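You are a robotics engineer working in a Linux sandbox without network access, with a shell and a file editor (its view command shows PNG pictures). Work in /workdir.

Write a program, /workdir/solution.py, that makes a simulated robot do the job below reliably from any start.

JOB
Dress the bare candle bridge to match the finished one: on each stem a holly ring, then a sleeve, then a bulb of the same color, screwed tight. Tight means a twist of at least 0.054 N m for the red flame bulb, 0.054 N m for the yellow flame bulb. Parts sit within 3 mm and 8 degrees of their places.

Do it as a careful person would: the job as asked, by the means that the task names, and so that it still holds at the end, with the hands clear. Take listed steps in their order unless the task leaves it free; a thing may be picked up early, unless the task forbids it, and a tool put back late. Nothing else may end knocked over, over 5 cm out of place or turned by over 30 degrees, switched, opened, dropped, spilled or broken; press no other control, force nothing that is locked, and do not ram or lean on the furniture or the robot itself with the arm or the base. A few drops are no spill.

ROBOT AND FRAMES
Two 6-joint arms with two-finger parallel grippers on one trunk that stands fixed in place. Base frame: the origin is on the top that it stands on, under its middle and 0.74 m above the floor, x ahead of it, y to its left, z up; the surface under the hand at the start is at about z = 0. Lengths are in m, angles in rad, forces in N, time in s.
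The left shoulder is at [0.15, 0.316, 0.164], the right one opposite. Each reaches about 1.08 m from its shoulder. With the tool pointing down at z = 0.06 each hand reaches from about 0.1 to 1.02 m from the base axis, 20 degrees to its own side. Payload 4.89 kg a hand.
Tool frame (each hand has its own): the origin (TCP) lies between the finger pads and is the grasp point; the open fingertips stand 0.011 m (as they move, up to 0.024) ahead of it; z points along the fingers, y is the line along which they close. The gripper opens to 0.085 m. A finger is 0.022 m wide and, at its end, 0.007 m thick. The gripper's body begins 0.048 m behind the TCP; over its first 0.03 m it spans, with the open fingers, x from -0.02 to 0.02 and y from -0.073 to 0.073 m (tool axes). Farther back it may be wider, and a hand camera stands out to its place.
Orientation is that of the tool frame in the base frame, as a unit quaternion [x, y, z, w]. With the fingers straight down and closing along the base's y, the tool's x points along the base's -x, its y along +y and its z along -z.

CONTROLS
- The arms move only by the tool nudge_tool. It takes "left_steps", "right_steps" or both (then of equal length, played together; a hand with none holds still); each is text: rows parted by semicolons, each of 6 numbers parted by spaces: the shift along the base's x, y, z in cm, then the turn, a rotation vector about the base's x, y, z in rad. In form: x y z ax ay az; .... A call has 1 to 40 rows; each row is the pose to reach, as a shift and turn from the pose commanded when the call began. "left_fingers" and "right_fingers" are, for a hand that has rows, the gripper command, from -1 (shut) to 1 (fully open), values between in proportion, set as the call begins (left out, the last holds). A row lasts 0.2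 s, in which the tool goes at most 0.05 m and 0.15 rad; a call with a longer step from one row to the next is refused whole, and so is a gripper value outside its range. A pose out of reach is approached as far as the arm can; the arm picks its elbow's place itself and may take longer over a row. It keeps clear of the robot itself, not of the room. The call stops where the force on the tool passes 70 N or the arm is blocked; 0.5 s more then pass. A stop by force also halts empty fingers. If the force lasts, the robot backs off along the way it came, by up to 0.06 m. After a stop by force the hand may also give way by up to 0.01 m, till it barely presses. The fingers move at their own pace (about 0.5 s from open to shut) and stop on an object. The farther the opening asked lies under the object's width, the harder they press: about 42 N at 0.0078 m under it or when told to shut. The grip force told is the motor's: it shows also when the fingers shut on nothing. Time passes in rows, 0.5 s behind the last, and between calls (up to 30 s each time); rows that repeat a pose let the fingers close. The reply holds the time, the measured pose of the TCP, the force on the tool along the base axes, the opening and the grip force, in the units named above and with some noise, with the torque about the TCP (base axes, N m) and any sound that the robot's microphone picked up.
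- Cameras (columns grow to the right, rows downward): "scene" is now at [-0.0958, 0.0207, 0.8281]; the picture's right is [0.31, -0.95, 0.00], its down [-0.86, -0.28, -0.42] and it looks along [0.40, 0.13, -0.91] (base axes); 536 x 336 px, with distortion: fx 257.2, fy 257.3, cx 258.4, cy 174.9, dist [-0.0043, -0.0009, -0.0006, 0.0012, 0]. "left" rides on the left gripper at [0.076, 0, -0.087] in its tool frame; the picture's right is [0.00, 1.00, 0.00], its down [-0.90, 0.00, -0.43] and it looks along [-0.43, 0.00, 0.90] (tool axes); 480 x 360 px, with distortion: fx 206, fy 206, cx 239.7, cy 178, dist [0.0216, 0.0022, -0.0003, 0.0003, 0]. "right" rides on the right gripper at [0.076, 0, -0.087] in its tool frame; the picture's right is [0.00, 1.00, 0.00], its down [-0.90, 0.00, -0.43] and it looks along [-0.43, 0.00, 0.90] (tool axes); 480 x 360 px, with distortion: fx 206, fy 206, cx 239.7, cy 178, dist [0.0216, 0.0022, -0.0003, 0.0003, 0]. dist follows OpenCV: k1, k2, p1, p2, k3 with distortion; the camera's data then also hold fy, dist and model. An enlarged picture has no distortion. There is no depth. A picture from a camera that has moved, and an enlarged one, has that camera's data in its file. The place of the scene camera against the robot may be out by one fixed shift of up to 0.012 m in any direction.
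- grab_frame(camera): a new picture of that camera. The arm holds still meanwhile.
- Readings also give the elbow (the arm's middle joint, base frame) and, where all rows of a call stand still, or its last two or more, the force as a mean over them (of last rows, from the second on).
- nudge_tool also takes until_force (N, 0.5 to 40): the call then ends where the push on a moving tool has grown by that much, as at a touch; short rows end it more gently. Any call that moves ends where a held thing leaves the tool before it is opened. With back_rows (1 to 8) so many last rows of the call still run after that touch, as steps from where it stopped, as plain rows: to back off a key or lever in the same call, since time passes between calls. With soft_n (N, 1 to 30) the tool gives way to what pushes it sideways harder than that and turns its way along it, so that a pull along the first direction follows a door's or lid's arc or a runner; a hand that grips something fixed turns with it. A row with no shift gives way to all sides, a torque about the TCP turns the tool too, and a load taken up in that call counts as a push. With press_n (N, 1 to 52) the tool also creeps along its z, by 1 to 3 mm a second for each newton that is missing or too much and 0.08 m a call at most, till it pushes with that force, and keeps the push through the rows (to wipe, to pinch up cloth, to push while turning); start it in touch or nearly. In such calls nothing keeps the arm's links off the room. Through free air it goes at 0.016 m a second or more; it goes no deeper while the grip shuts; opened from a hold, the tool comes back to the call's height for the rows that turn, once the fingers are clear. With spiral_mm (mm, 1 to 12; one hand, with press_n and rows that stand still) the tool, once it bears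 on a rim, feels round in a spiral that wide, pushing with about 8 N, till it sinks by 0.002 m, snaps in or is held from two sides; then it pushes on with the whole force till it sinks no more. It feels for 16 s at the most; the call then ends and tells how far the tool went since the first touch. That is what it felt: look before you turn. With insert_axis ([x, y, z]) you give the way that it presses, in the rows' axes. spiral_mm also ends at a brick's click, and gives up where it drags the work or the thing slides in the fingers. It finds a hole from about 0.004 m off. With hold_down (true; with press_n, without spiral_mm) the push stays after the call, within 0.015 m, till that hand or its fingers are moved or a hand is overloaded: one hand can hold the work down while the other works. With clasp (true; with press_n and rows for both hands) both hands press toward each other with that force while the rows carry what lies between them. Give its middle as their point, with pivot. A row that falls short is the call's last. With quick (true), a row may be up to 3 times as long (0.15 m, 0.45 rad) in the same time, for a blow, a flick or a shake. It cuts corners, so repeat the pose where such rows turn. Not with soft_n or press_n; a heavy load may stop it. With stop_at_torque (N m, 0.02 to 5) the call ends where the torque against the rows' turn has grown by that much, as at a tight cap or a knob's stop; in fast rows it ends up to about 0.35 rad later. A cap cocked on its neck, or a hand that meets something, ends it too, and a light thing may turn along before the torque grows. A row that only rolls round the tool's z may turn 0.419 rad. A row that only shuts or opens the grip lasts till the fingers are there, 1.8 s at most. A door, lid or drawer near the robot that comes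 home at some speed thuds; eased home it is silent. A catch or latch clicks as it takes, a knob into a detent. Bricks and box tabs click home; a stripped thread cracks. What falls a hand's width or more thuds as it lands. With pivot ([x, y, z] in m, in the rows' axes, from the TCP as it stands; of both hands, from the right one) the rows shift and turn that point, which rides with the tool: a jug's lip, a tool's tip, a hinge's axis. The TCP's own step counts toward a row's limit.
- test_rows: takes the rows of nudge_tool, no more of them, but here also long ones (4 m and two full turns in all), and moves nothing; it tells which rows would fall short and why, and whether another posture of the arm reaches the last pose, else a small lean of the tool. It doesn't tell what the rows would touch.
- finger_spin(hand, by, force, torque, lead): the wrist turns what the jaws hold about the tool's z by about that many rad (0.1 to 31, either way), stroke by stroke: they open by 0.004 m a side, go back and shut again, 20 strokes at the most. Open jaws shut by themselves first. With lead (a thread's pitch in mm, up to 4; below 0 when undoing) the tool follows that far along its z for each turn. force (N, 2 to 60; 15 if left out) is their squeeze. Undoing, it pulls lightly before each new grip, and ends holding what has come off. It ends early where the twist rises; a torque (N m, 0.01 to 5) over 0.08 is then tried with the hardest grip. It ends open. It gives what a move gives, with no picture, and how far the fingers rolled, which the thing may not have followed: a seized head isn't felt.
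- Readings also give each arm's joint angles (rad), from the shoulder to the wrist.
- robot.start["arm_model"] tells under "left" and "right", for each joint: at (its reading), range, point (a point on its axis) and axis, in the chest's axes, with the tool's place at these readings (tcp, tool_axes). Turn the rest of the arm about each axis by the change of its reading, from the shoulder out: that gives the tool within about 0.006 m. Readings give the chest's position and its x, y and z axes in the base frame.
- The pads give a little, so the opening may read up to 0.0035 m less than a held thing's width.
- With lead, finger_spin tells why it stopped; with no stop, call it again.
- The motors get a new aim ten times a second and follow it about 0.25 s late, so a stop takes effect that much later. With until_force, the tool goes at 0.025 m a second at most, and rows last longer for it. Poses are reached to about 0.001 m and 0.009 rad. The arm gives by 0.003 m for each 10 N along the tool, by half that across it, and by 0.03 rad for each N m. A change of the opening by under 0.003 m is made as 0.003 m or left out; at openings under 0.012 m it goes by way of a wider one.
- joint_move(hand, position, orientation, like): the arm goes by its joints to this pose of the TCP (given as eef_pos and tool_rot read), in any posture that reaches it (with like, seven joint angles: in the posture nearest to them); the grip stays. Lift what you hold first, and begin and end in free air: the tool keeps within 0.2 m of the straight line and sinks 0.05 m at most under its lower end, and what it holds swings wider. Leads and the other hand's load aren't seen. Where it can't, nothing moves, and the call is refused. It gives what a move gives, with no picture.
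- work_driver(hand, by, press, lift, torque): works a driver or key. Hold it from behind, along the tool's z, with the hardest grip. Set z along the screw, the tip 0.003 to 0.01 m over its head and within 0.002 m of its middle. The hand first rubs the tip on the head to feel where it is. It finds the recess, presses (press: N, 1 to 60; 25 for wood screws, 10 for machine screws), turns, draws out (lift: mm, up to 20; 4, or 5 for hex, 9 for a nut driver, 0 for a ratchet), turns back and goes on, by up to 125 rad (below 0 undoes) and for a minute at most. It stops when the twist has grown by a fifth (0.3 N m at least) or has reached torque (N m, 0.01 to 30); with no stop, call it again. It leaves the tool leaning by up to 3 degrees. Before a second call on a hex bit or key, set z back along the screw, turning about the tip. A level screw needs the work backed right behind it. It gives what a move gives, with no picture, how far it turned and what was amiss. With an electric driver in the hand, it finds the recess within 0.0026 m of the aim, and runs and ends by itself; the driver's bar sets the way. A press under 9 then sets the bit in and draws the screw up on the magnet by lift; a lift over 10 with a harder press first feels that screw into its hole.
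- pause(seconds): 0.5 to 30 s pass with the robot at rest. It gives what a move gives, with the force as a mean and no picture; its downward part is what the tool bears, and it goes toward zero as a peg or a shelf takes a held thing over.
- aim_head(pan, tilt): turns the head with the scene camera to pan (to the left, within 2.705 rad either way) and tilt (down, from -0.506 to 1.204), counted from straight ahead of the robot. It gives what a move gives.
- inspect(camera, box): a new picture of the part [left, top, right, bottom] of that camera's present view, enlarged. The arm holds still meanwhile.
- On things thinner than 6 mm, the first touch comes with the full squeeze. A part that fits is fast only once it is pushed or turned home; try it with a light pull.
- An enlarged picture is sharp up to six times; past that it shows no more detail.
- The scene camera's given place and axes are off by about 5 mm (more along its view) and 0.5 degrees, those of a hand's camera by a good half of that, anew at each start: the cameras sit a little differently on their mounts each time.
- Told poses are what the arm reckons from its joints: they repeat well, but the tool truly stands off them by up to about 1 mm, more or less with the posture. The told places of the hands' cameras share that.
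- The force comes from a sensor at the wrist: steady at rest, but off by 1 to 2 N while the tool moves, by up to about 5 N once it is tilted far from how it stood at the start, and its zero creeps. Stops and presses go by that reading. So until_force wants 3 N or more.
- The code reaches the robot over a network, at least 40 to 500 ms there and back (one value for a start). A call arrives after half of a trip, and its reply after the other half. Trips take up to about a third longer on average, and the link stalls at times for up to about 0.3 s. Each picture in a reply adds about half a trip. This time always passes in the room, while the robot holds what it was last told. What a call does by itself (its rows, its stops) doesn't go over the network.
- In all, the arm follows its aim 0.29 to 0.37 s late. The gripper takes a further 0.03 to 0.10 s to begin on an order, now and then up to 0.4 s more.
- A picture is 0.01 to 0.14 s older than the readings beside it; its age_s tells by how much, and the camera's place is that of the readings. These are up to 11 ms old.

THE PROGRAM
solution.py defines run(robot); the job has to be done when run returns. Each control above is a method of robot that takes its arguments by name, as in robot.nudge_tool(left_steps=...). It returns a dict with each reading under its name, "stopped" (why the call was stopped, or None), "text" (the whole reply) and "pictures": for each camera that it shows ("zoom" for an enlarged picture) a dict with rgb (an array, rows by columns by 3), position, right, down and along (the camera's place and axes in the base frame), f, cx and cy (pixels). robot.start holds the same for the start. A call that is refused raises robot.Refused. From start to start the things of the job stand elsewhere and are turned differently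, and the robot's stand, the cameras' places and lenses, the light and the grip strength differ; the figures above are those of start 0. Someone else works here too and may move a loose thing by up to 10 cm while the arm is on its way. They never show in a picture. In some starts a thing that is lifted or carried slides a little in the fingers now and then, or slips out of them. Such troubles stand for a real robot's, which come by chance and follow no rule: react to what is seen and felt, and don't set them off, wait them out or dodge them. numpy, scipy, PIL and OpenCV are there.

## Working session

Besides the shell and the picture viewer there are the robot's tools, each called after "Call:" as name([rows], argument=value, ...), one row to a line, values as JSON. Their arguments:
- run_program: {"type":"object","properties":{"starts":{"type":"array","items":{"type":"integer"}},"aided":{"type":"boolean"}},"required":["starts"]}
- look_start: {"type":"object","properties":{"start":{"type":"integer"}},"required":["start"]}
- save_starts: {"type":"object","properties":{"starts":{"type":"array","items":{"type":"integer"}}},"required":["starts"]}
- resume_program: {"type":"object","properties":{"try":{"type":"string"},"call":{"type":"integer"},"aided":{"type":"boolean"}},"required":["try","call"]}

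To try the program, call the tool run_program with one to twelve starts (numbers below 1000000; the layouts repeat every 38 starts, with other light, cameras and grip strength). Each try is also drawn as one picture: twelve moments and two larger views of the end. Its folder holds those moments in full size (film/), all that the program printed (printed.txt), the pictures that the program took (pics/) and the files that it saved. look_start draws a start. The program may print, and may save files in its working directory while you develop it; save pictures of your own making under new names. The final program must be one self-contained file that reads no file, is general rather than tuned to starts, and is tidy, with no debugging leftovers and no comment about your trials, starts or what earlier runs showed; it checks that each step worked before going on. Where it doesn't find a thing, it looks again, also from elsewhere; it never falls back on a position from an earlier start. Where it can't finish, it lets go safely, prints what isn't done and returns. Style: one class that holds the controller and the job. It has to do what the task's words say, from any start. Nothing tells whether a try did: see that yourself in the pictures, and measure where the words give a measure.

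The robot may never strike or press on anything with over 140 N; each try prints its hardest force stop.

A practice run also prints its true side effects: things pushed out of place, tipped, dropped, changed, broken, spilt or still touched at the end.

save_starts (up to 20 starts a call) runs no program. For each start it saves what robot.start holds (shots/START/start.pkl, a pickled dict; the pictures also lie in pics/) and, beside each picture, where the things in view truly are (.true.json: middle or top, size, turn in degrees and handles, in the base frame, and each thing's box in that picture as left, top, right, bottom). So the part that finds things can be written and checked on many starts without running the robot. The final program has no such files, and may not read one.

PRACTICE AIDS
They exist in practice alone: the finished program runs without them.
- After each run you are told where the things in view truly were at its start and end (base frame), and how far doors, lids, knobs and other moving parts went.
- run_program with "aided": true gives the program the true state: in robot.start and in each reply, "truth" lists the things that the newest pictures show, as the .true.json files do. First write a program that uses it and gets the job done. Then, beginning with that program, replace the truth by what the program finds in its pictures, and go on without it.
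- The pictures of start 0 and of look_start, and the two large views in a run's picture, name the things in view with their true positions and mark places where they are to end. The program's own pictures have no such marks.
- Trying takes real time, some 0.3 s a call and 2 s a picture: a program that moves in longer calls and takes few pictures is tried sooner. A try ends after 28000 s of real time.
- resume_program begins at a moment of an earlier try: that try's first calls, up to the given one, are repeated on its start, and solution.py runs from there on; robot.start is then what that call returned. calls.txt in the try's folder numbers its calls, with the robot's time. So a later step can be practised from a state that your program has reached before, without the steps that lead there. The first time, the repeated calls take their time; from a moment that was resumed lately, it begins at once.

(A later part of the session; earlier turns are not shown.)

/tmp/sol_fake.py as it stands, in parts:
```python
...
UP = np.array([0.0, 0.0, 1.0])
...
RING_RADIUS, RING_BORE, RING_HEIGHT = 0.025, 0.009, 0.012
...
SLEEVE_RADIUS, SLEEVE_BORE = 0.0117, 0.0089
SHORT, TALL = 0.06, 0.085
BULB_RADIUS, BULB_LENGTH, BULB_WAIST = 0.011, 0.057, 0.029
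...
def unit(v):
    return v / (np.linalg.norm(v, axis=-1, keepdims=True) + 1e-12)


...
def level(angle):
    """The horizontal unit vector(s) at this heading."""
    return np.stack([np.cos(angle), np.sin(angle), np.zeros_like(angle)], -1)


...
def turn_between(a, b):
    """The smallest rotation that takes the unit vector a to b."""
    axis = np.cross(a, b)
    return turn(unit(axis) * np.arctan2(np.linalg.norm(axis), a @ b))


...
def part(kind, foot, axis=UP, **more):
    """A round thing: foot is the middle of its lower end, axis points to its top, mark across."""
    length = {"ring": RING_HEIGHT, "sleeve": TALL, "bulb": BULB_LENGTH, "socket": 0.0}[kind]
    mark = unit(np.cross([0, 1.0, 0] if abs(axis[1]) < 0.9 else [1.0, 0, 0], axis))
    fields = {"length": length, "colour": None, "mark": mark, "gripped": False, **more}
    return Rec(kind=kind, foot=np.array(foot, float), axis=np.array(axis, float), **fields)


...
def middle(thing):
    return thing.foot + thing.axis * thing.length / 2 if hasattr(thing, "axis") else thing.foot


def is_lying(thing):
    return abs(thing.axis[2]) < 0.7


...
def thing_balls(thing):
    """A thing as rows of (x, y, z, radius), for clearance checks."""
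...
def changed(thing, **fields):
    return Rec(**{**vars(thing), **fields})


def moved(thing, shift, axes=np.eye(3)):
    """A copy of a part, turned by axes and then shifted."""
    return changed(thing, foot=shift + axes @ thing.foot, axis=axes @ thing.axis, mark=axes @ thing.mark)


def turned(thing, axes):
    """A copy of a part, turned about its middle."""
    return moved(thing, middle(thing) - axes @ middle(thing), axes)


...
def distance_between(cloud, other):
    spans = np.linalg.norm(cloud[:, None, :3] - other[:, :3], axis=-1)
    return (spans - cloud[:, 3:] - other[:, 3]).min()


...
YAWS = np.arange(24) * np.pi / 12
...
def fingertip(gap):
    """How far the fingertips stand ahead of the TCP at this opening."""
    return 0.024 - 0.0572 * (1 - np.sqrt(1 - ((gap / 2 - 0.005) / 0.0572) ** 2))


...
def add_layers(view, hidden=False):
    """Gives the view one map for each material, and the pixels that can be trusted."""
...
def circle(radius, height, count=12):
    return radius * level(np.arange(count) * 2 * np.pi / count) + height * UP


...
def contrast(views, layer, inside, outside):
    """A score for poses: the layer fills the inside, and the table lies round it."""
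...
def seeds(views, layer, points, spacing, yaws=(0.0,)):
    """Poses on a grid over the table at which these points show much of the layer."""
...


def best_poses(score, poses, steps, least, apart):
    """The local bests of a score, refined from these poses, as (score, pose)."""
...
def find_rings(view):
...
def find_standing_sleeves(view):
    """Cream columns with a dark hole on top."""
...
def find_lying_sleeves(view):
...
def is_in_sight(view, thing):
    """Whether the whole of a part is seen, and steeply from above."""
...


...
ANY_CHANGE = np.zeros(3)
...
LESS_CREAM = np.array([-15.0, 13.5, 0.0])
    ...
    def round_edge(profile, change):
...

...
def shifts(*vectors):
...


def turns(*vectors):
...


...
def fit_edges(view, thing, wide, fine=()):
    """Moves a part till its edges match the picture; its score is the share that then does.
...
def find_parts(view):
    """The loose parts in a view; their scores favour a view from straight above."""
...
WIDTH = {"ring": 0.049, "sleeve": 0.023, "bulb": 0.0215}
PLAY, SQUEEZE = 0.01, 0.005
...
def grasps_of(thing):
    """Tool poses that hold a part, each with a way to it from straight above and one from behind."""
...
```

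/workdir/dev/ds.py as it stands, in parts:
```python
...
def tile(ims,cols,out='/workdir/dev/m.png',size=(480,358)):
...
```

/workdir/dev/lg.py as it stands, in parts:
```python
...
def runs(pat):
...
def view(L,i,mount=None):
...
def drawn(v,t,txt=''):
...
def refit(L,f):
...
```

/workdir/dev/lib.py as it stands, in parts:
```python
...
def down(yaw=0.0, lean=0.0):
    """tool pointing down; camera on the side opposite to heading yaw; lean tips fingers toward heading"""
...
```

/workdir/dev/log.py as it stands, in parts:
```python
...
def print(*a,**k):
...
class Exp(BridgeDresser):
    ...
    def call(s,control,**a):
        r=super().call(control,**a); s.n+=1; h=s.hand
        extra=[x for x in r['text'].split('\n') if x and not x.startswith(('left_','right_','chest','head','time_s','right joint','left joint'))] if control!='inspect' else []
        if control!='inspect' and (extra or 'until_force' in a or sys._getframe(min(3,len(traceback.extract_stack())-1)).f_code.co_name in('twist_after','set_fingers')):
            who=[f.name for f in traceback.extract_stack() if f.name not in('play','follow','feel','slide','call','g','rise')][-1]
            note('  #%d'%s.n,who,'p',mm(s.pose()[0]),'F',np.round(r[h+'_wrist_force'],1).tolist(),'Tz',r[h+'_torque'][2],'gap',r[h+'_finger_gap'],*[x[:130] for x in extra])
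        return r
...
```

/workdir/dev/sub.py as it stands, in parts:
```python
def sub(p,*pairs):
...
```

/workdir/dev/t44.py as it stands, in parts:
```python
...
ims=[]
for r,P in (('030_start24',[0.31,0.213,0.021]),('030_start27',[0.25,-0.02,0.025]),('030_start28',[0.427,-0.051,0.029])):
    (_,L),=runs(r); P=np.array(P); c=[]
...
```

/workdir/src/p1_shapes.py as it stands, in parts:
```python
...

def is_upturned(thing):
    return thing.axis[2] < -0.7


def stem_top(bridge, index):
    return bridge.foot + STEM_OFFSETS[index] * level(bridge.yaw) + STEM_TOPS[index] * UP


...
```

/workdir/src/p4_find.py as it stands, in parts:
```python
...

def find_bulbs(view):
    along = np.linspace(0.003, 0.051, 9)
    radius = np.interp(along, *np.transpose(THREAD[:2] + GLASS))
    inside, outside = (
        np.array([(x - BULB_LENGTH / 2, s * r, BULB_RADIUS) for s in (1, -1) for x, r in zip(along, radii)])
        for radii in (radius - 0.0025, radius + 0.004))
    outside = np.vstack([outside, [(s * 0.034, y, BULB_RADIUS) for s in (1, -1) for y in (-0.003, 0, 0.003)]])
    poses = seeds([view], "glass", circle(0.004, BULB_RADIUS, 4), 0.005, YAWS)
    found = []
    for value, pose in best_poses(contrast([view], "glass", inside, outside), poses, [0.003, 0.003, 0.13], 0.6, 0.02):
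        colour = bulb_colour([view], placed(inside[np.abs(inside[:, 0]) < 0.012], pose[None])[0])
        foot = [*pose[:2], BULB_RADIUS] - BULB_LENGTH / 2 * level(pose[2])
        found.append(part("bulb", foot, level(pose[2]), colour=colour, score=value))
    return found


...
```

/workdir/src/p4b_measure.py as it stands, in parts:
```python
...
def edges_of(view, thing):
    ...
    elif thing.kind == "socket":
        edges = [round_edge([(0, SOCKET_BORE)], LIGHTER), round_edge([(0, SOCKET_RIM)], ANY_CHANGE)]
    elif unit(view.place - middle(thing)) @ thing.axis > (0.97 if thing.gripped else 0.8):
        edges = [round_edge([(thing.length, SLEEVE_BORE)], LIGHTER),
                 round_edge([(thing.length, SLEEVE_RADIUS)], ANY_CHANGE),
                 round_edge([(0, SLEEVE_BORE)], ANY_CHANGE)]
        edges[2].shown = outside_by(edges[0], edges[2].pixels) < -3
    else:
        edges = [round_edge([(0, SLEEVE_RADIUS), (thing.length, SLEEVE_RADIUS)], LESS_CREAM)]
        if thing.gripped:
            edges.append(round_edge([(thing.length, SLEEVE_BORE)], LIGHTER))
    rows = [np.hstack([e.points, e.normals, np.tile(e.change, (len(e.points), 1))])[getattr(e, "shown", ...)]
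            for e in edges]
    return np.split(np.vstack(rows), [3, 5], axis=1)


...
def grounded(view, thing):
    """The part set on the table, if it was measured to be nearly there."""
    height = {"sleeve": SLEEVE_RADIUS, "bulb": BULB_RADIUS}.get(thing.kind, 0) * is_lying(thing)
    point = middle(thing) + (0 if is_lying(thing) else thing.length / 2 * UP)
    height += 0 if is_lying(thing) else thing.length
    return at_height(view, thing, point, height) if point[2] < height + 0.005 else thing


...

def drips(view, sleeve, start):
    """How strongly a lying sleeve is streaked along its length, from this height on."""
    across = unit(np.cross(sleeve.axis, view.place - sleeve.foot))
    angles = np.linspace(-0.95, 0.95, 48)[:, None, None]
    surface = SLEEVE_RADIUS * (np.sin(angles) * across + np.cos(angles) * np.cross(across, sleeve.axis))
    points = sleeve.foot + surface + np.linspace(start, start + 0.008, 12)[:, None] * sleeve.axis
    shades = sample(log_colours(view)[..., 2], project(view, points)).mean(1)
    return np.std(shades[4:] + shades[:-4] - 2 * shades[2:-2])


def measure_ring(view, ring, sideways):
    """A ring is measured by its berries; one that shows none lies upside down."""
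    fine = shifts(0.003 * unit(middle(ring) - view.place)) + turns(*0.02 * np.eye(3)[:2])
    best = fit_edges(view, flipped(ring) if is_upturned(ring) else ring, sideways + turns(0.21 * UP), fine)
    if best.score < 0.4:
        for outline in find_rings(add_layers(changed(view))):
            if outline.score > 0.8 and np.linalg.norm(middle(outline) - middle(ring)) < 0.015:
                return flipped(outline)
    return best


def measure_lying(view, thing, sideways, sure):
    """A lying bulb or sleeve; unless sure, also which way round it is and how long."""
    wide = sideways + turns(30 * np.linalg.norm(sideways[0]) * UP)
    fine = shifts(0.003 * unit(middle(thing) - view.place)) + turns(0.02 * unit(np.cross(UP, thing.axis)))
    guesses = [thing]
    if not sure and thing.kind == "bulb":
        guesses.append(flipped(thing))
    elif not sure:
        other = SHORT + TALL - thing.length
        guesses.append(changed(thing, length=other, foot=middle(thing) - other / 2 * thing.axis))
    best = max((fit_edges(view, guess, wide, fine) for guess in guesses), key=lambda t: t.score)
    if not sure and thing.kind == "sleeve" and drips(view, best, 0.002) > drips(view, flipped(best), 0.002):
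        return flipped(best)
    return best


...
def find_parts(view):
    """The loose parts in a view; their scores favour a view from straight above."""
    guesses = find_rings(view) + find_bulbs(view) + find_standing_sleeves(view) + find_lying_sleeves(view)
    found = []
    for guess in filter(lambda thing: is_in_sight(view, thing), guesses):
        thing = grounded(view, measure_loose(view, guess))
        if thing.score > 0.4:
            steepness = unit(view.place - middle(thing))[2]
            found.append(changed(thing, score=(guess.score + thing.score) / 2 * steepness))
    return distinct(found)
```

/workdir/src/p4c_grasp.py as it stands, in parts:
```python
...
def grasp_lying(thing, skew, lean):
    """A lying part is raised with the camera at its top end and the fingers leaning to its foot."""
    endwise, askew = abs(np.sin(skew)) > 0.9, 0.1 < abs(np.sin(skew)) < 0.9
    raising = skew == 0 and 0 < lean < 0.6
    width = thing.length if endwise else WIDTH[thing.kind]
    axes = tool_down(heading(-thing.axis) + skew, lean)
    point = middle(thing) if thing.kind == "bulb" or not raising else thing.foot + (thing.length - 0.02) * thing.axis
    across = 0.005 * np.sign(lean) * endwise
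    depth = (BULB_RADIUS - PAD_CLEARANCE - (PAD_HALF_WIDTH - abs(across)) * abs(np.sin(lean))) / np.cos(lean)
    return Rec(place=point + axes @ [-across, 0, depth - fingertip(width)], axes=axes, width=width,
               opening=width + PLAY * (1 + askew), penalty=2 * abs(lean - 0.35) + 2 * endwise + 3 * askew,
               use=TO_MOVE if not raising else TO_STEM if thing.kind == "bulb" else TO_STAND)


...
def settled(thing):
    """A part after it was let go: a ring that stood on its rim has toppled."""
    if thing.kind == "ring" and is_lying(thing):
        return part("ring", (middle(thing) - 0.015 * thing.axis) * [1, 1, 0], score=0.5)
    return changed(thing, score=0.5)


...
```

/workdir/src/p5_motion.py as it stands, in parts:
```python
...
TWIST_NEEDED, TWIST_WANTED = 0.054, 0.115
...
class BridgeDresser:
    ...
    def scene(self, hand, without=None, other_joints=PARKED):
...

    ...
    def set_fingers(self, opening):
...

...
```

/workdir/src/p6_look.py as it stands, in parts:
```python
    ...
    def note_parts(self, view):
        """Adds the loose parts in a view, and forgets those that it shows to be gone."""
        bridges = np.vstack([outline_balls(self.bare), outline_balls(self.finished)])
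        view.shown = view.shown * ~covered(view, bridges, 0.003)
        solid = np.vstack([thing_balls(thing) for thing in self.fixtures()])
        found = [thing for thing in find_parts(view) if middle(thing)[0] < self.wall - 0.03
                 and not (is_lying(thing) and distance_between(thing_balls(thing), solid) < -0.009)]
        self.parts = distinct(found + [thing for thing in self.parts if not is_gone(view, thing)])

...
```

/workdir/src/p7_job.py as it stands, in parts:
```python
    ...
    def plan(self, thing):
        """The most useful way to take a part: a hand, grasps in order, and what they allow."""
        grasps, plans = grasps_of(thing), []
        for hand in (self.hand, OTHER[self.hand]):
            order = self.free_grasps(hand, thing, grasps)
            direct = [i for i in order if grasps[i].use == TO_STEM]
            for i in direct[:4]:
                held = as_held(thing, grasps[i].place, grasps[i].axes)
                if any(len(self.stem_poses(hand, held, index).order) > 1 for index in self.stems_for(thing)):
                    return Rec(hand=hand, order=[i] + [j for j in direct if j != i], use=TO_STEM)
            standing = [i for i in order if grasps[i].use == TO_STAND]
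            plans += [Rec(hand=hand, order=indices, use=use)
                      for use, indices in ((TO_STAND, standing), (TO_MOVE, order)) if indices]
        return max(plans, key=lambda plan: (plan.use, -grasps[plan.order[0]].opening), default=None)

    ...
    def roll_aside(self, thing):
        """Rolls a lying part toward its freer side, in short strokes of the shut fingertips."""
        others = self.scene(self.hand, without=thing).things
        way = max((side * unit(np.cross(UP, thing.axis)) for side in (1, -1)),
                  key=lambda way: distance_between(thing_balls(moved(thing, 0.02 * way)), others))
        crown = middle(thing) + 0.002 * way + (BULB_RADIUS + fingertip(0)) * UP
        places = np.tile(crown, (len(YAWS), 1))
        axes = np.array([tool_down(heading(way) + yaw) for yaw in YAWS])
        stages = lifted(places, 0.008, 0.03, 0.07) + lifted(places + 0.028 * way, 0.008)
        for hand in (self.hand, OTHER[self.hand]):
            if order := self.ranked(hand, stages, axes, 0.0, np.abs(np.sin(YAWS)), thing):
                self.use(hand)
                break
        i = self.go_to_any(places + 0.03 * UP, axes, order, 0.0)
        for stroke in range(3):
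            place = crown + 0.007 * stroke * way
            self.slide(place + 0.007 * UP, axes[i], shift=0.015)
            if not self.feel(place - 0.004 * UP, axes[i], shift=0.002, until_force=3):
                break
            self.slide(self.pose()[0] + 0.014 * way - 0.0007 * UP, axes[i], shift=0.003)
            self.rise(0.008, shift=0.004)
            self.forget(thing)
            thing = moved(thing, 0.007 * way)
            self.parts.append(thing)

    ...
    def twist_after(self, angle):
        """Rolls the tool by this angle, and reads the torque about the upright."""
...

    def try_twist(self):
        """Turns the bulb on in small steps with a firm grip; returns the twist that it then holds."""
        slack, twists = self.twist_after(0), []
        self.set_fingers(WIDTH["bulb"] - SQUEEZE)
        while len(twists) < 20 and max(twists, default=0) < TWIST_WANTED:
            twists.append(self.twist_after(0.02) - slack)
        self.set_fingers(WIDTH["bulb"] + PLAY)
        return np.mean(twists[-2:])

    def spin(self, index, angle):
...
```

```bash
cd /workdir && cat dev/lg.py dev/rs.py dev/sub.py dev/mk.sh; for s in 24 27 28; do echo == $s; grep -n -E "DROP|survey|PRINT" runs/030_start$s/log.txt | head -12 | cut -c1-200; done; grep -n "sleeve" runs/030_start28/log.txt | sed -n 12,30p | cut -c1-200
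```

```text
# load a logged run for offline work
import sys,time,glob,pickle
exec(open('/workdir/dev/ds.py').read())
exec(''.join(open('/workdir/src/'+f).read() for f in['p1_shapes.py','p2_arm.py','p3_view.py','p4_find.py','p4b_measure.py','p4c_grasp.py']))
np.set_printoptions(precision=4,suppress=True,linewidth=200)
def runs(pat):
    for d in sorted(glob.glob('/workdir/runs/'+pat)):
        try: yield d.split('/')[-1],pickle.load(open(d+'/log.pkl','rb'))
        except FileNotFoundError: pass
def view(L,i,mount=None):
    e=L['pics'][i]; p=dict(e['pic']); p['rgb']=cv2.imdecode(p['rgb'],1); return make_view(p,e['mount'] if mount is None else mount)
def drawn(v,t,txt=''):
    im=v.rgb.copy()
    if t is not None:
        for p in project(v,edges_of(v,t)[0])[::2]: cv2.circle(im,tuple(int(round(np.clip(a,-999,999)*8)) for a in p),6,(0,255,255),-1,cv2.LINE_AA,3)
    cv2.putText(im,txt,(3,20),0,0.7,(0,0,255),2); return im
def refit(L,f):
    v=view(L,f['pic']); t=Rec(**{'gripped':False,**f['before']}); a,k=f['args']
    return v,globals()[f['fn']](v,t.foot if f['fn']=='measure_socket' else t,*a,**k)
if __name__=='__main__' and sys.argv[0].endswith('lg.py'):
    (n,L),=runs(sys.argv[1]); F={f['pic']:f for f in L['fits']}; ims=[]
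    for i in map(int,sys.argv[2:]):
        f=F.get(i); ims.append(drawn(view(L,i),f and Rec(**{'gripped':False,**f['after']}),'%d %s'%(i,'%s %.2f'%(f['who'],f['after']['score']) if f else '')))
    tile(ims,min(4,len(ims)))
def wide(L,i):
    e=L['pics'][i]; v=view(L,i)
    clouds=[TRUNK]+[arm_balls(h,e['q'][h])[4*(h==e['hand']):] for h in HANDS]
    return add_layers(v,covered(v,np.vstack(clouds),0.004)|covered_by_fingers(v,e['gap']))
# python3 dev/rs.py extra.py RUN:CALL ...  -> solution.py with embedded states
import sys,os,re
args=sys.argv[1:]; sys.argv=['x']
exec(open('/workdir/dev/lg.py').read())
S={}
for a in args[1:]:
    r,n=a.split(':'); n=int(n); (_,L),=runs(r)
    t=float(next(l for l in open(f'/workdir/runs/{r}/calls.txt') if l.split()[0]==str(n)).split()[1])
    if 'states' in L: S[t]=L['states'][n]
    else:
        f=next(f for f in L['fits'] if f['fn']=='measure_held' and L['pics'][f['pic']]['t']>t); e=L['pics'][f['pic']]; v=view(L,f['pic'])
        g=next(g for g in L['fits'] if g['who']=='locate_stem' and g['pic']>f['pic'])
        txt=[l for l in open(f'/workdir/runs/{r}/log.txt')]
        idx=int(next(l for l in txt if f'#{n} stand_in' in l).split()[-1])
        yaw=[float(re.search(r'\] (-?[\d.]+) ',l).group(1)) for l in txt if '  bare [' in l and float(l.split()[0])<t][-1]
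        b=fixture('bridge',[0,0,yaw],fitted=[['ring','sleeve'] for _ in range(3)]); b.foot=g['before']['foot']-stem_top(b,idx)
        S[t]=pickle.dumps(dict(hand=e['hand'],mount={h:e['mount'] for h in HANDS},offset={h:e['offset'] for h in HANDS},bare=b,held=as_held(Rec(**f['before']),v.tool_place,v.tool_axes),outdated=False,index=idx,wall=0.64))
st=pickle.load(open('/workdir/shots/%d/start.pkl'%(int(r.split('start')[1])%38),'rb'))
X=dict(pictures={h:{k:float(st['pictures'][h][k]) for k in('f','cx','cy')} for h in HANDS})
os.system('sh /workdir/dev/mk.sh /workdir/dev/log.py')
open('/workdir/solution.py','a').write('\nSTATES=%r\nSTATES_EXTRA=%r\n'%(S,X)+(open(args[0]).read() if args[0]!='-' else ''))
def sub(p,*pairs):
    p='/workdir/src/'+[f for f in __import__('os').listdir('/workdir/src') if f.startswith(p+'_')][0]; s=open(p).read()
    for a,b in zip(pairs[::2],pairs[1::2]):
        assert s.count(a)==1,(p,a,s.count(a)); s=s.replace(a,b)
    open(p,'w').write(s)
cd /workdir; cat src/p1_shapes.py src/p2_arm.py src/p3_view.py src/p4_find.py src/p4b_measure.py src/p4c_grasp.py src/p5_motion.py src/p6_look.py src/p7_job.py "$@" > solution.py
== 24
1:   0.0 #0 survey left
56: 245.6 DROP ring row 10 of 17 [280.1, -84.2, 264.0]
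57: 245.6 PRINT Trying again: TEST DROP ring.
58: 245.6 #111 survey left
128: 467.2 DROP sleeve row 4 of 19 [363.3, 235.7, 286.8]
129: 467.2 PRINT Trying again: TEST DROP sleeve.
130: 467.2 #213 survey right
142: 550.3 PRINT Trying again: what looked like a sleeve is none.
143: 550.3 PRINT Trying again: no sleeve that is still needed was found within reach.
144: 550.3 #243 survey left
153: 599.1 PRINT Trying again: no sleeve that is still needed was found within reach.
154: 599.1 #268 survey right
== 27
1:   0.0 #0 survey left
39: 200.8 DROP ring row 10 of 36 [255.2, -25.9, 262.4]
40: 200.8 PRINT Trying again: TEST DROP ring.
41: 200.8 #91 survey left
70: 286.5 PRINT Trying again: no ring that is still needed was found within reach.
71: 286.5 #137 survey right
83: 334.3 PRINT Trying again: no ring that is still needed was found within reach.
84: 334.3 #162 survey left
96: 379.2 PRINT Trying again: no ring that is still needed was found within reach.
97: 379.2 #187 survey right
109: 422.1 PRINT Trying again: no ring that is still needed was found within reach.
110: 422.1 #212 survey left
== 28
1:   0.0 #0 survey left
56: 194.4 DROP ring row 5 of 15 [141.3, -46.2, 254.5]
57: 194.4 PRINT Trying again: TEST DROP ring.
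58: 194.4 #110 survey left
127: 377.0 DROP sleeve row 7 of 12 [379.4, -42.6, 318.3]
128: 377.0 PRINT Trying again: TEST DROP sleeve.
129: 377.0 #210 survey right
143: 429.3 PRINT Trying again: the sleeve is no longer where it was.
148: 438.5 PRINT Trying again: the sleeve is no longer where it was.
153: 447.9 PRINT Trying again: the sleeve is no longer where it was.
158: 457.1 PRINT Trying again: the sleeve is no longer where it was.
163: 466.4 PRINT Trying again: the sleeve is no longer where it was.
90: 289.1   fit pick sleeve pic 70 score 0.98 at [180.2, 52.9, 31.1] dfoot [0.6, 0.3, 1.1] daxis 0.0 z 1.000
94: 302.1   fit measure_held sleeve pic 71 score 0.82 at [469.3, -70.3, 148.1] dfoot [0.5, 0.3, -0.8] daxis 0.4 z 1.000
102: 316.8   fit slip_on sleeve pic 73 score 0.84 at [449.9, -104.5, 67.3] dfoot [0.5, -0.2, 1.3] daxis 0.3 z 1.000
103: 316.8 #177 examine right ('sleeve', None, 0.06, [198.3, 313.4, 30.0], [0.0, 0.0, 1.0])
104: 322.7   fit examine sleeve pic 75 score 0.98 at [198.1, 312.8, 31.1] dfoot [0.4, 0.1, 1.1] daxis 0.0 z 1.000
105: 322.7 #180 pick right ('sleeve', None, 0.06, [198.0, 312.8, 30.0], [0.0, -0.0, 1.0])
106: 327.3   fit pick sleeve pic 76 score 0.99 at [198.6, 312.5, 30.6] dfoot [0.6, -0.2, 0.6] daxis 0.0 z 1.000
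110: 341.4   fit measure_held sleeve pic 77 score 0.80 at [289.8, -49.7, 146.9] dfoot [0.1, -0.3, -0.3] daxis 0.3 z 1.000
118: 355.7   fit slip_on sleeve pic 79 score 0.84 at [280.5, -88.4, 67.4] dfoot [0.6, 0.4, 1.4] daxis 0.1 z 1.000
119: 355.7 #198 examine right ('sleeve', None, 0.085, [422.7, -8.1, 42.5], [-0.0, -0.0, 1.0])
120: 359.9   fit examine sleeve pic 81 score 0.97 at [422.7, -9.6, 43.3] dfoot [-0.3, 0.0, 0.8] daxis 0.1 z 1.000
121: 359.9 #201 pick right ('sleeve', None, 0.085, [422.7, -9.6, 42.5], [0.0, 0.0, 1.0])
122: 364.4   fit pick sleeve pic 82 score 0.98 at [422.5, -9.1, 43.3] dfoot [-0.2, 0.5, 0.8] daxis 0.0 z 1.000
127: 377.0 DROP sleeve row 7 of 12 [379.4, -42.6, 318.3]
128: 377.0 PRINT Trying again: TEST DROP sleeve.
132: 418.6   fit check_stems sleeve pic 94 score 0.23 at [364.2, -95.8, 91.0] dfoot [-0.1, 1.9, -7.5] daxis 1.3 z 1.000
138: 418.6   part sleeve None 0.06 [433.1, -43.8, 11.7] [-0.5, -0.86, 0.0] 0.79
139: 418.6 #235 examine left ('sleeve', None, 0.06, [433.1, -43.8, 11.7], [-0.5, -0.86, 0.0])
140: 423.8   fit examine sleeve pic 97 score 0.41 at [436.5, -44.8, 15.7] dfoot [-0.4, -0.1, 4.0] daxis 0.5 z 0.004
```

```bash
cd /workdir && sed -n 130,143p runs/030_start24/log.txt | cut -c1-180; sed -n 41,52p runs/030_start27/log.txt | cut -c1-180; sed -n 140,143p runs/030_start28/log.txt | cut -c1-180
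cat > /tmp/a.py <<'E'
exec(open('/workdir/dev/lg.py').read().replace("__name__=='__main__'","False"))
(n,L),=runs('030_start27')
print([(i,round(p['t'])) for i,p in enumerate(L['pics']) if 200<p['t']<290 and p['wide']])
(n,L),=runs('030_start24')
print([(i,round(p['t'])) for i,p in enumerate(L['pics']) if 467<p['t']<560 and p['wide']])
E
python3 /tmp/a.py; ls runs/030_start27; cat dev/ds.py | head -30
```

```text
 467.2 #213 survey right
 532.8 #236 check_stems left
 541.9   fit check_stems bulb pic 93 score 0.11 at [341.5, -238.6, 115.0] dfoot [-0.3, -1.2, 2.0] daxis 0.5 z 1.000
 541.9   fit check_stems sleeve pic 94 score 0.25 at [339.6, -153.5, 89.2] dfoot [-0.6, -0.7, -9.3] daxis 0.7 z 1.000
 541.9   fit check_stems bulb pic 95 score 0.14 at [337.7, -67.6, 115.7] dfoot [0.5, 0.4, 2.7] daxis 0.9 z 1.000
 541.9   bare [339.8, -152.6, 0.0] 1.6 9 fin [510.0, -31.5, 0.0] 0.79 ['red', 'yellow', 'red'] boards 2
 541.9   part bulb red 0.057 [376.4, 50.3, 11.0] [0.16, 0.99, 0.0] 0.93
 541.9   part bulb yellow 0.057 [162.9, -145.2, 11.0] [0.95, -0.3, 0.01] 0.92
 541.9   part bulb red 0.057 [275.9, -327.3, 11.0] [0.57, 0.82, 0.0] 0.91
 541.9   part sleeve None 0.06000000000000001 [606.4, 599.1, 11.7] [1.0, -0.01, -0.0] 0.52
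 541.9 #240 examine left ('sleeve', None, 0.06000000000000001, [606.4, 599.1, 11.7], [1.0, -0.01, -0.0])
 550.3   fit examine sleeve pic 97 score 0.39 at [599.0, 606.4, 12.1] dfoot [-7.4, 6.6, 0.3] daxis 1.3 z -0.001
 550.3 PRINT Trying again: what looked like a sleeve is none.
 550.3 PRINT Trying again: no sleeve that is still needed was found within reach.
 200.8 #91 survey left
 233.9 #112 check_stems right
 242.7   fit check_stems sleeve pic 53 score 0.21 at [442.2, -29.7, 61.1] dfoot [-1.0, 2.2, -4.9] daxis 1.0 z 1.000
 242.7   fit check_stems ring pic 54 score 0.07 at [412.1, 47.9, 50.8] dfoot [0.5, 1.4, 0.8] daxis 0.2 z 1.000
 242.7   fit check_stems ring pic 55 score 0.06 at [380.8, 126.2, 31.9] dfoot [0.7, 0.9, 1.9] daxis 0.2 z 1.000
 242.7   bare [411.6, 46.5, 0.0] 1.95 9 fin [612.0, 24.0, 0.0] 0.55 ['red', 'yellow', 'red'] boards 2
 242.7   part sleeve None 0.06 [240.7, 125.7, 30.0] [-0.0, -0.0, 1.0] 0.98
 242.7   part sleeve None 0.06 [160.2, 105.0, 45.1] [0.0, -0.0, 1.0] 0.95
 242.7   part sleeve None 0.085 [288.5, 84.9, 42.5] [-0.0, -0.0, 1.0] 0.95
 242.7   part bulb yellow 0.057 [408.5, -178.1, 11.0] [0.58, 0.81, 0.0] 0.94
 242.7   part ring None 0.012 [245.5, 252.3, 6.0] [-0.0, 0.0, 1.0] 0.92
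 242.7   part bulb red 0.057 [205.0, -206.1, 11.0] [-0.77, 0.63, 0.0] 0.86
 423.8   fit examine sleeve pic 97 score 0.41 at [436.5, -44.8, 15.7] dfoot [-0.4, -0.1, 4.0] daxis 0.5 z 0.004
 423.8 #238 pick left ('sleeve', None, 0.06, [436.6, -44.8, 11.7], [-0.37, -0.93, 0.0])
 429.3   fit pick sleeve pic 98 score 0.27 at [436.6, -42.8, 13.2] dfoot [1.0, 1.5, 1.5] daxis 2.0 z 0.004
 429.3 PRINT Trying again: the sleeve is no longer where it was.
[(43, 203), (44, 206), (45, 208), (46, 211), (47, 213), (48, 224), (49, 227), (50, 229), (51, 232), (52, 234), (56, 248)]
[(83, 470), (84, 473), (85, 479), (86, 490), (87, 496), (88, 507), (89, 510), (90, 516), (91, 527), (92, 533), (96, 550), (98, 557), (99, 560)]
calls.txt
film
film.png
log.pkl
log.txt
pics
printed.txt
solution.py
import pickle,glob,numpy as np,cv2
def logs(pat='runs/019_start*'):
    for d in sorted(glob.glob('/workdir/'+pat)):
        try: yield int(d.split('start')[-1]),pickle.load(open(d+'/log.pkl','rb'))
        except FileNotFoundError: pass
def tile(ims,cols,out='/workdir/dev/m.png',size=(480,358)):
    ims=[cv2.resize(np.ascontiguousarray(i),size,interpolation=cv2.INTER_AREA) for i in ims]
    while len(ims)%cols: ims.append(ims[0]*0)
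    cv2.imwrite(out,np.vstack([np.hstack(ims[i:i+cols]) for i in range(0,len(ims),cols)])[:,:,::-1])
```

```bash
cd /workdir && cat > /tmp/a.py <<'E'
exec(open('/workdir/dev/lg.py').read().replace("__name__=='__main__'","False"))
ims=[]
(n,L),=runs('030_start27')
for i in (43,44,48,49): ims.append(drawn(view(L,i),None,'27/%d'%i))
(n,L),=runs('030_start24')
for i in (88,89): ims.append(drawn(view(L,i),None,'24/%d'%i))
(n,L),=runs('030_start28')
for i in (96,97): ims.append(drawn(view(L,i),None,'28/%d'%i))
tile(ims,4)
E
python3 /tmp/a.py
```

```text
(no output)
```

View /workdir/dev/m.png

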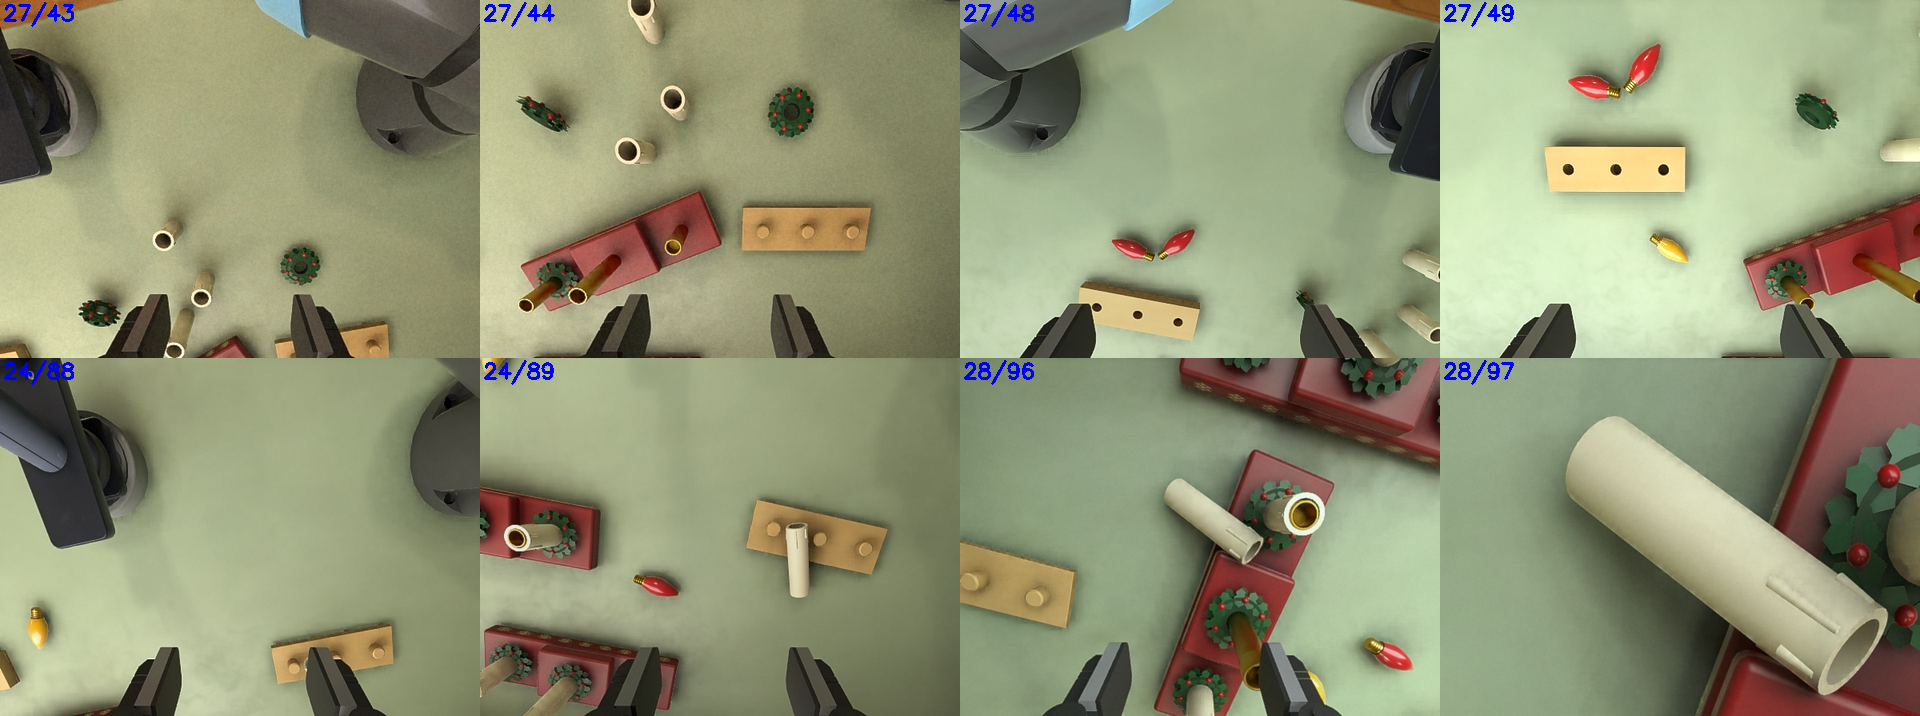

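```bash
cd /workdir && cp -r src src_bak030 && cat > /tmp/e.py <<'E'
exec(open('/workdir/dev/sub.py').read())
sub('p1','''def is_upturned(thing):''','''def is_propped(thing):
    """Whether a lying part has one end raised, as on a board or a bridge."""
    return 0.1 < abs(thing.axis[2]) < 0.7


def is_upturned(thing):''',
'''def stem_top(bridge, index):''','''def girth_radius(thing):
    return {"ring": RING_RADIUS, "sleeve": SLEEVE_RADIUS, "bulb": BULB_RADIUS}[thing.kind]


def stem_top(bridge, index):''')
sub('p4','''def find_bulbs(view):''','''def find_rings_on_edge(view):
    disc = np.vstack([circle(radius, 0.0) for radius in (0.013, 0.02)])
    inside = disc[:, ::-1] + RING_RADIUS * UP
    outside = circle(1.0, RING_RADIUS, 16) * [0.019, 0.033, 1]
    poses = seeds([view], "holly", inside[::3] * UP, 0.005, YAWS[:12])
    found = best_poses(contrast([view], "holly", inside, outside), poses, [0.003, 0.003, 0.13], 0.7, 0.03)
    return [part("ring", [*pose[:2], RING_RADIUS] - RING_HEIGHT / 2 * level(pose[2]), level(pose[2]), score=value)
            for value, pose in found]


def find_bulbs(view):''')
sub('p4b','''        edges = [round_edge([(0, SLEEVE_RADIUS), (thing.length, SLEEVE_RADIUS)], LESS_CREAM)]
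''','''        change = ANY_CHANGE if is_propped(thing) and not thing.gripped else LESS_CREAM
        edges = [round_edge([(0, SLEEVE_RADIUS), (thing.length, SLEEVE_RADIUS)], change)]
''',
'''    height = {"sleeve": SLEEVE_RADIUS, "bulb": BULB_RADIUS}.get(thing.kind, 0) * is_lying(thing)
    point = middle(thing) + (0 if is_lying(thing) else thing.length / 2 * UP)
    height += 0 if is_lying(thing) else thing.length
''','''    point = middle(thing) + (0 if is_lying(thing) else thing.length / 2 * UP)
    height = girth_radius(thing) if is_lying(thing) else thing.length
''',
'''    """A ring is measured by its berries; one that shows none lies upside down."""
    fine = shifts(0.003 * unit(middle(ring) - view.place)) + turns(*0.02 * np.eye(3)[:2])
    best = fit_edges(view, flipped(ring) if is_upturned(ring) else ring, sideways + turns(0.21 * UP), fine)
    if best.score < 0.4:
        for outline in find_rings(add_layers(changed(view))):
            if outline.score > 0.8 and np.linalg.norm(middle(outline) - middle(ring)) < 0.015:
                return flipped(outline)
    return best
''','''    """A ring is measured by its berries; one that shows none lies upside down or stands on edge."""
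    fine = shifts(0.003 * unit(middle(ring) - view.place)) + turns(*0.02 * np.eye(3)[:2])
    upright = turned(ring, turn_between(ring.axis, UP)) if is_lying(ring) else flipped(ring) if is_upturned(ring) else ring
    best = fit_edges(view, upright, sideways + turns(0.21 * UP), fine)
    if best.score < 0.4 or is_lying(ring):
        view = add_layers(changed(view))
        for outline in [flipped(flat) for flat in find_rings(view)] + find_rings_on_edge(view):
            if outline.score > 0.8 and np.linalg.norm(middle(outline) - middle(ring)) < 0.015:
                return outline
    return best
''',
'''    """A lying bulb or sleeve; unless sure, also which way round it is and how long."""
    wide = sideways + turns(30 * np.linalg.norm(sideways[0]) * UP)
    fine = shifts(0.003 * unit(middle(thing) - view.place)) + turns(0.02 * unit(np.cross(UP, thing.axis)))
    guesses = [thing]
    if not sure and thing.kind == "bulb":
        guesses.append(flipped(thing))
    elif not sure:
        other = SHORT + TALL - thing.length
        guesses.append(changed(thing, length=other, foot=middle(thing) - other / 2 * thing.axis))
    best = max((fit_edges(view, guess, wide, fine) for guess in guesses), key=lambda t: t.score)
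    if not sure and thing.kind == "sleeve" and drips(view, best, 0.002) > drips(view, flipped(best), 0.002):
        return flipped(best)
    return best
''','''    """A lying bulb or sleeve; unless sure, also which way round it is, how long and whether propped up."""

    def best_of(guesses, pitch=0.02):
        wide = sideways + turns(30 * np.linalg.norm(sideways[0]) * UP)
        fine = shifts(0.003 * unit(middle(thing) - view.place)) + turns(pitch * unit(np.cross(UP, thing.axis)))
        return max((fit_edges(view, guess, wide, fine) for guess in guesses), key=lambda t: t.score)

    if sure or thing.kind == "bulb":
        return best_of([thing] if sure else [thing, flipped(thing)])
    best = best_of(changed(thing, length=length, foot=middle(thing) - length / 2 * thing.axis)
                   for length in (SHORT, TALL))
    if best.score < 0.75:
        propped = best_of((part("sleeve", end.foot, unit(end.axis * [1, 1, 0] + slope * UP), length=length)
                           for end in (thing, flipped(thing)) for slope in (0.25, 0.5) for length in (SHORT, TALL)), 0.1)
        best = propped if propped.score > 0.75 else best
    return flipped(best) if drips(view, best) > drips(view, flipped(best)) else best
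''',
'''def drips(view, sleeve, start):
    """How strongly a lying sleeve is streaked along its length, from this height on."""''','''def drips(view, sleeve):
    """How strongly a lying sleeve is streaked along its length near its foot."""''',
'np.linspace(start, start + 0.008, 12)','np.linspace(0.002, 0.01, 12)',
'''    guesses = find_rings(view) + find_bulbs(view) + find_standing_sleeves(view) + find_lying_sleeves(view)
''','''    finders = (find_rings, find_rings_on_edge, find_bulbs, find_standing_sleeves, find_lying_sleeves)
    guesses = [guess for finder in finders for guess in finder(view)]
''')
E
python3 /tmp/e.py; cat > /tmp/a.py <<'E'
exec(open('/workdir/dev/lg.py').read().replace("__name__=='__main__'","False"))
ims=[]
def show(r,i,kind):
    (n,L),=runs(r); v=wide(L,i); t0=time.time()
    if kind=='ring': print(' edge',[(np.round(1000*middle(t)).tolist(),round(t.score,2)) for t in find_rings_on_edge(v)])
    P=[t for t in find_parts(v) if t.kind==kind]
    print(r,i,'%.1f s'%(time.time()-t0),[(np.round(1000*middle(t)).tolist(),t.axis.round(2).tolist(),t.length,round(t.score,2)) for t in P])
    im=v.rgb.copy()
    for t in P:
        if is_lying(t): v.rgb=drawn(v,t)
    ims.append(v.rgb)
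for i in (43,44,49,56): show('030_start27',i,'ring')
show('030_start24',89,'sleeve'); show('030_start28',96,'sleeve')
(n,L),=runs('030_start28')
for f in L['fits']:
    if f['pic'] in(97,):
        v,t=refit(L,f); print(np.round(1000*middle(t)),t.axis,t.length,t.score); ims.append(drawn(v,t))
tile(ims,4)
E
python3 /tmp/a.py
```

```text
 edge [([241.0, 240.0, 25.0], 0.75), ([249.0, -26.0, 25.0], 0.76)]
030_start27 43 1.4 s [([245.0, 251.0, 6.0], [-0.0, -0.0, 1.0], 0.012, np.float64(0.8)), ([238.0, 249.0, 23.0], [0.0, 0.0, 1.0], 0.012, np.float64(0.75))]
 edge [([255.0, -20.0, 25.0], 0.99), ([238.0, 245.0, 25.0], 0.78)]
030_start27 44 1.1 s [([246.0, 252.0, 6.0], [-0.0, 0.0, 1.0], 0.012, np.float64(0.92)), ([255.0, -20.0, 25.0], [-0.88, 0.47, 0.0], 0.012, np.float64(0.87)), ([248.0, 249.0, 21.0], [-0.01, 0.0, 1.0], 0.012, np.float64(0.76))]
 edge [([250.0, -20.0, 25.0], 1.0)]
030_start27 49 1.4 s [([250.0, -20.0, 25.0], [-0.87, 0.5, 0.0], 0.012, np.float64(0.92))]
 edge [([254.0, 249.0, 25.0], 0.81)]
030_start27 56 0.9 s [([254.0, 249.0, 25.0], [-0.71, 0.71, 0.0], 0.012, np.float64(0.81))]
030_start24 89 0.8 s [([311.0, 213.0, 20.0], [-0.88, -0.37, 0.29], 0.085, np.float64(0.92))]
030_start28 96 1.7 s [([433.0, -56.0, 33.0], [-0.31, -0.81, 0.5], 0.085, np.float64(0.97))]
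[433. -56.  34.] [-0.3085 -0.8     0.5146] 0.085 0.954337899543379
```

```bash
cd /workdir && cat > /tmp/e.py <<'E'
exec(open('/workdir/dev/sub.py').read())
s=open('/workdir/src/p4b_measure.py').read()
a=s.index('def measure_ring('); b=s.index('def measure_lying(')
s=s[:a]+'''def measure_ring(view, ring, sideways):
    """A ring is measured by its berries; one that shows none lies upside down."""

    def by_outline(finder):
        near = [found for found in finder(add_layers(changed(view)))
                if found.score > 0.8 and np.linalg.norm(middle(found) - middle(ring)) < 0.015]
        return near[0] if near else changed(ring, score=0.0)

    if is_lying(ring):
        return by_outline(find_rings_on_edge)
    fine = shifts(0.003 * unit(middle(ring) - view.place)) + turns(*0.02 * np.eye(3)[:2])
    best = fit_edges(view, flipped(ring) if is_upturned(ring) else ring, sideways + turns(0.21 * UP), fine)
    return best if best.score > 0.4 else flipped(by_outline(find_rings))


'''+s[b:]
open('/workdir/src/p4b_measure.py','w').write(s)
sub('p4','outside = circle(1.0, RING_RADIUS, 16) * [0.019, 0.033, 1]','outside = circle(1.0, RING_RADIUS, 16) * [0.015, 0.031, 1]','[0.003, 0.003, 0.13], 0.7, 0.03)','[0.003, 0.003, 0.13], 0.55, 0.03)')
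E
python3 /tmp/e.py; cat > /tmp/a.py <<'E'
exec(open('/workdir/dev/lg.py').read().replace("__name__=='__main__'","False"))
(n,L),=runs('030_start27')
T=np.array([.254,-.021,.025]); A=[];B=[]
for i,p in enumerate(L['pics']):
    if p['wide'] and i>42 and i<110:
        v=wide(L,i)
        for t in find_rings_on_edge(v):
            if is_in_sight(v,t): (A if np.linalg.norm(middle(t)-T)<.012 else B).append(round(t.score,2))
print(sorted(A)); print(sorted(B))
B=[]
for n,L in runs('028_*'):
    for i,p in enumerate(L['pics'][:45]):
        if p['wide']:
            v=wide(L,i)
            B+=[(round(t.score,2),n[9:],i) for t in find_rings_on_edge(v) if is_in_sight(v,t) and middle(t)[0]<.45]
print(len(B),sorted(B)[-15:])
E
python3 /tmp/a.py
```

```text
[0.63, 0.64, 0.71, 0.95, 0.96, 0.98, 0.99, 1.0, 1.0, 1.0, 1.0, 1.0, 1.0]
[0.56, 0.58, 0.59, 0.59, 0.59, 0.6, 0.61, 0.61, 0.62, 0.62, 0.66, 0.67, 0.67, 0.67, 0.68, 0.68, 0.7, 0.71, 0.71, 0.72, 0.74, 0.74, 0.78, 0.83, 0.86]
198 [(0.87, '8', 34), (0.87, '8', 37), (0.87, '8', 43), (0.88, '10', 34), (0.88, '11', 34), (0.88, '12', 34), (0.88, '13', 40), (0.88, '20', 40), (0.88, '21', 34), (0.88, '21', 40), (0.89, '11', 34), (0.89, '17', 1), (0.89, '5', 4), (0.9, '5', 0), (0.95, '16', 34)]
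```

```bash
cd /workdir && cat > /tmp/e.py <<'E'
exec(open('/workdir/dev/sub.py').read())
sub('p4','outside = circle(1.0, RING_RADIUS, 16) * [0.015, 0.031, 1]','''beside = [(0.016, -0.01), (0.016, 0), (0.016, 0.01), (0, 0.031)]
    outside = np.array([(s * x, s * y, RING_RADIUS) for s in (1, -1) for x, y in beside])''')
E
python3 /tmp/e.py; python3 /tmp/a.py
```

```text
[0.64, 0.7, 0.95, 0.98, 1.0, 1.0, 1.0, 1.0, 1.0, 1.0, 1.0, 1.0]
[0.56, 0.56, 0.56, 0.57, 0.57, 0.57, 0.57, 0.58, 0.59, 0.6, 0.61, 0.62, 0.62, 0.63, 0.63, 0.64, 0.64, 0.64, 0.64, 0.65, 0.66, 0.66, 0.67, 0.67, 0.67, 0.67, 0.68, 0.7, 0.71, 0.72, 0.72, 0.72, 0.73, 0.73, 0.74, 0.75, 0.75, 0.76, 0.76, 0.79, 0.81, 0.82, 0.85]
222 [(0.79, '21', 34), (0.8, '17', 37), (0.8, '18', 40), (0.81, '16', 34), (0.81, '17', 34), (0.81, '21', 40), (0.81, '5', 4), (0.81, '5', 34), (0.82, '11', 34), (0.82, '17', 1), (0.83, '12', 34), (0.86, '16', 4), (0.86, '18', 1), (0.87, '10', 6), (0.92, '5', 0)]
```

```bash
cd /workdir && cat > /tmp/e.py <<'E'
exec(open('/workdir/dev/sub.py').read())
sub('p4','[0.003, 0.003, 0.13], 0.55, 0.03)','[0.003, 0.003, 0.13], 0.9, 0.03)')
sub('p4c','''    point = middle(thing) if thing.kind == "bulb" or not raising else thing.foot + (thing.length - 0.02) * thing.axis
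''','''    if raising and thing.kind == "sleeve":
        toward_top = thing.length / 2 - 0.02
    else:
        toward_top = (0.015 - thing.length / 2) * np.sign(thing.axis[2]) * (is_propped(thing) and not endwise)
    point = middle(thing) + toward_top * thing.axis
''')
sub('p6','''                 and not (is_lying(thing) and distance_between(thing_balls(thing), solid) < -0.009)]''',
'''                 and not (abs(thing.axis[2]) < 0.1 and distance_between(thing_balls(thing), solid) < -0.009)]''')
sub('p7','''        grasps, plans = grasps_of(thing), []
''','''        if thing.kind == "ring" and is_lying(thing):
            return None
        grasps, plans = grasps_of(thing), []
''',
'''        """Rolls a lying part toward its freer side, in short strokes of the shut fingertips."""
        others = self.scene(self.hand, without=thing).things
        way = max((side * unit(np.cross(UP, thing.axis)) for side in (1, -1)),
                  key=lambda way: distance_between(thing_balls(moved(thing, 0.02 * way)), others))
        crown = middle(thing) + 0.002 * way + (BULB_RADIUS + fingertip(0)) * UP
''','''        """Rolls a lying part, or topples a ring on edge, to its freer side with the shut fingertips."""
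        others = self.scene(self.hand, without=thing).things
        across = thing.axis if thing.kind == "ring" else unit(np.cross(UP, thing.axis))
        way = max(across, -across, key=lambda way: distance_between(thing_balls(moved(thing, 0.02 * way)), others))
        crown = middle(thing) + 0.002 * way + (girth_radius(thing) + fingertip(0)) * UP
''',
'''        while len(twists) < 20 and max(twists, default=0) < TWIST_WANTED:
            twists.append(self.twist_after(0.02) - slack)
        self.set_fingers(WIDTH["bulb"] + PLAY)
        return np.mean(twists[-2:])
''','''        for _ in range(20):
            twists.append(self.twist_after(0.02) - slack)
            if twists[-1] > TWIST_WANTED:
                twists.append(self.twist_after(0) - slack)
                if twists[-1] > 1.5 * TWIST_NEEDED:
                    break
        self.set_fingers(WIDTH["bulb"] + PLAY)
        return np.mean(twists[-2:])
''')
s=open('/workdir/dev/log.py').read()
s=s.replace("sys._getframe(min(3,len(traceback.extract_stack())-1)).f_code.co_name in('twist_after','set_fingers')","any(f.name in('twist_after','set_fingers') for f in traceback.extract_stack())")
open('/workdir/dev/log.py','w').write(s)
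E
python3 /tmp/e.py; grep -n "#" runs/030_start27/log.txt | sed -n 20,40p | cut -c1-120; python3 - <<'E'
exec(open('/workdir/dev/lg.py').read().replace("__name__=='__main__'","False"))
for r in ('030_start24','030_start27','030_start28'):
    (n,L),=runs(r); print(r,sorted(L['states'])[:22])
E
grep -n "finger_spin" runs/030_start31/calls.txt | tail -2; grep -n "#4[01][0-9] tighten" runs/030_start31/log.txt
```

```text
41: 200.8 #91 survey left
42: 233.9 #112 check_stems right
54: 242.7 #116 examine right ('ring', None, 0.012, [245.5, 252.3, 6.0], [-0.0, 0.0, 1.0])
56: 248.5 #119 pick right ('ring', None, 0.012, [244.9, 253.4, 6.0], [0.0, -0.0, 1.0])
58: 256.6   #122 pick p [249.6, 250.4, 36.6] F [-0.1, -1.1, -0.7] Tz -0.1 gap 0.0591
59: 258.4   #123 pick p [249.2, 249.6, 24.2] F [-0.7, -1.2, -0.5] Tz -0.13 gap 0.0591
60: 263.8 #126 slip_on right 2
63: 270.9 #129 lower_onto right
64: 275.0   #131 lower_onto p [376.0, 130.5, 123.4] F [0.7, 1.8, -0.2] Tz -0.1 gap 0.0497
65: 277.5   #132 lower_onto p [375.7, 130.2, 109.8] F [1.1, 0.4, 0.5] Tz -0.05 gap 0.0497
67: 280.9   #133 slip_on p [375.8, 130.4, 55.8] F [1.1, 1.3, 0.5] Tz -0.1 gap 0.0497
68: 283.0   #134 slip_on p [375.7, 130.2, 48.4] F [0.7, 0.8, 0.2] Tz -0.05 gap 0.0497 stopped in row 8 (right hand): the
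71: 286.5 #137 survey right
72: 324.8 #158 check_stems left
84: 334.3 #162 survey left
85: 369.7 #183 check_stems right
97: 379.2 #187 survey right
98: 413.5 #208 check_stems left
110: 422.1 #212 survey left
111: 456.3 #233 check_stems right
123: 465.0 #237 survey right
030_start24 [0, 24, 40, 57, 67, 78, 88, 99, 109, 111, 138, 148, 159, 169, 180, 190, 201, 211, 213, 240, 243, 268]
030_start27 [0, 24, 40, 58, 68, 79, 89, 91, 116, 126, 137, 162, 187, 212, 237, 262, 287, 312, 337, 362, 387, 412]
030_start28 [0, 22, 38, 56, 66, 77, 87, 98, 108, 110, 135, 145, 156, 166, 177, 187, 198, 208, 210, 235, 240, 245]
411:411 1090.2 s finger_spin
412:412 1136.9 s finger_spin
237:1040.2 #407 tighten left 1
239:1049.3   #410 tighten p [303.7, -68.0, 178.0] F [0.1, -0.2, 0.2] Tz 0.01 gap 0.0328
```

```bash
cd /workdir && python3 dev/rs.py - 030_start24:213 030_start27:137 030_start28:210 030_start31:407 && python3 -c "import ast;ast.parse(open('solution.py').read())"
```

```text
(no output)
```

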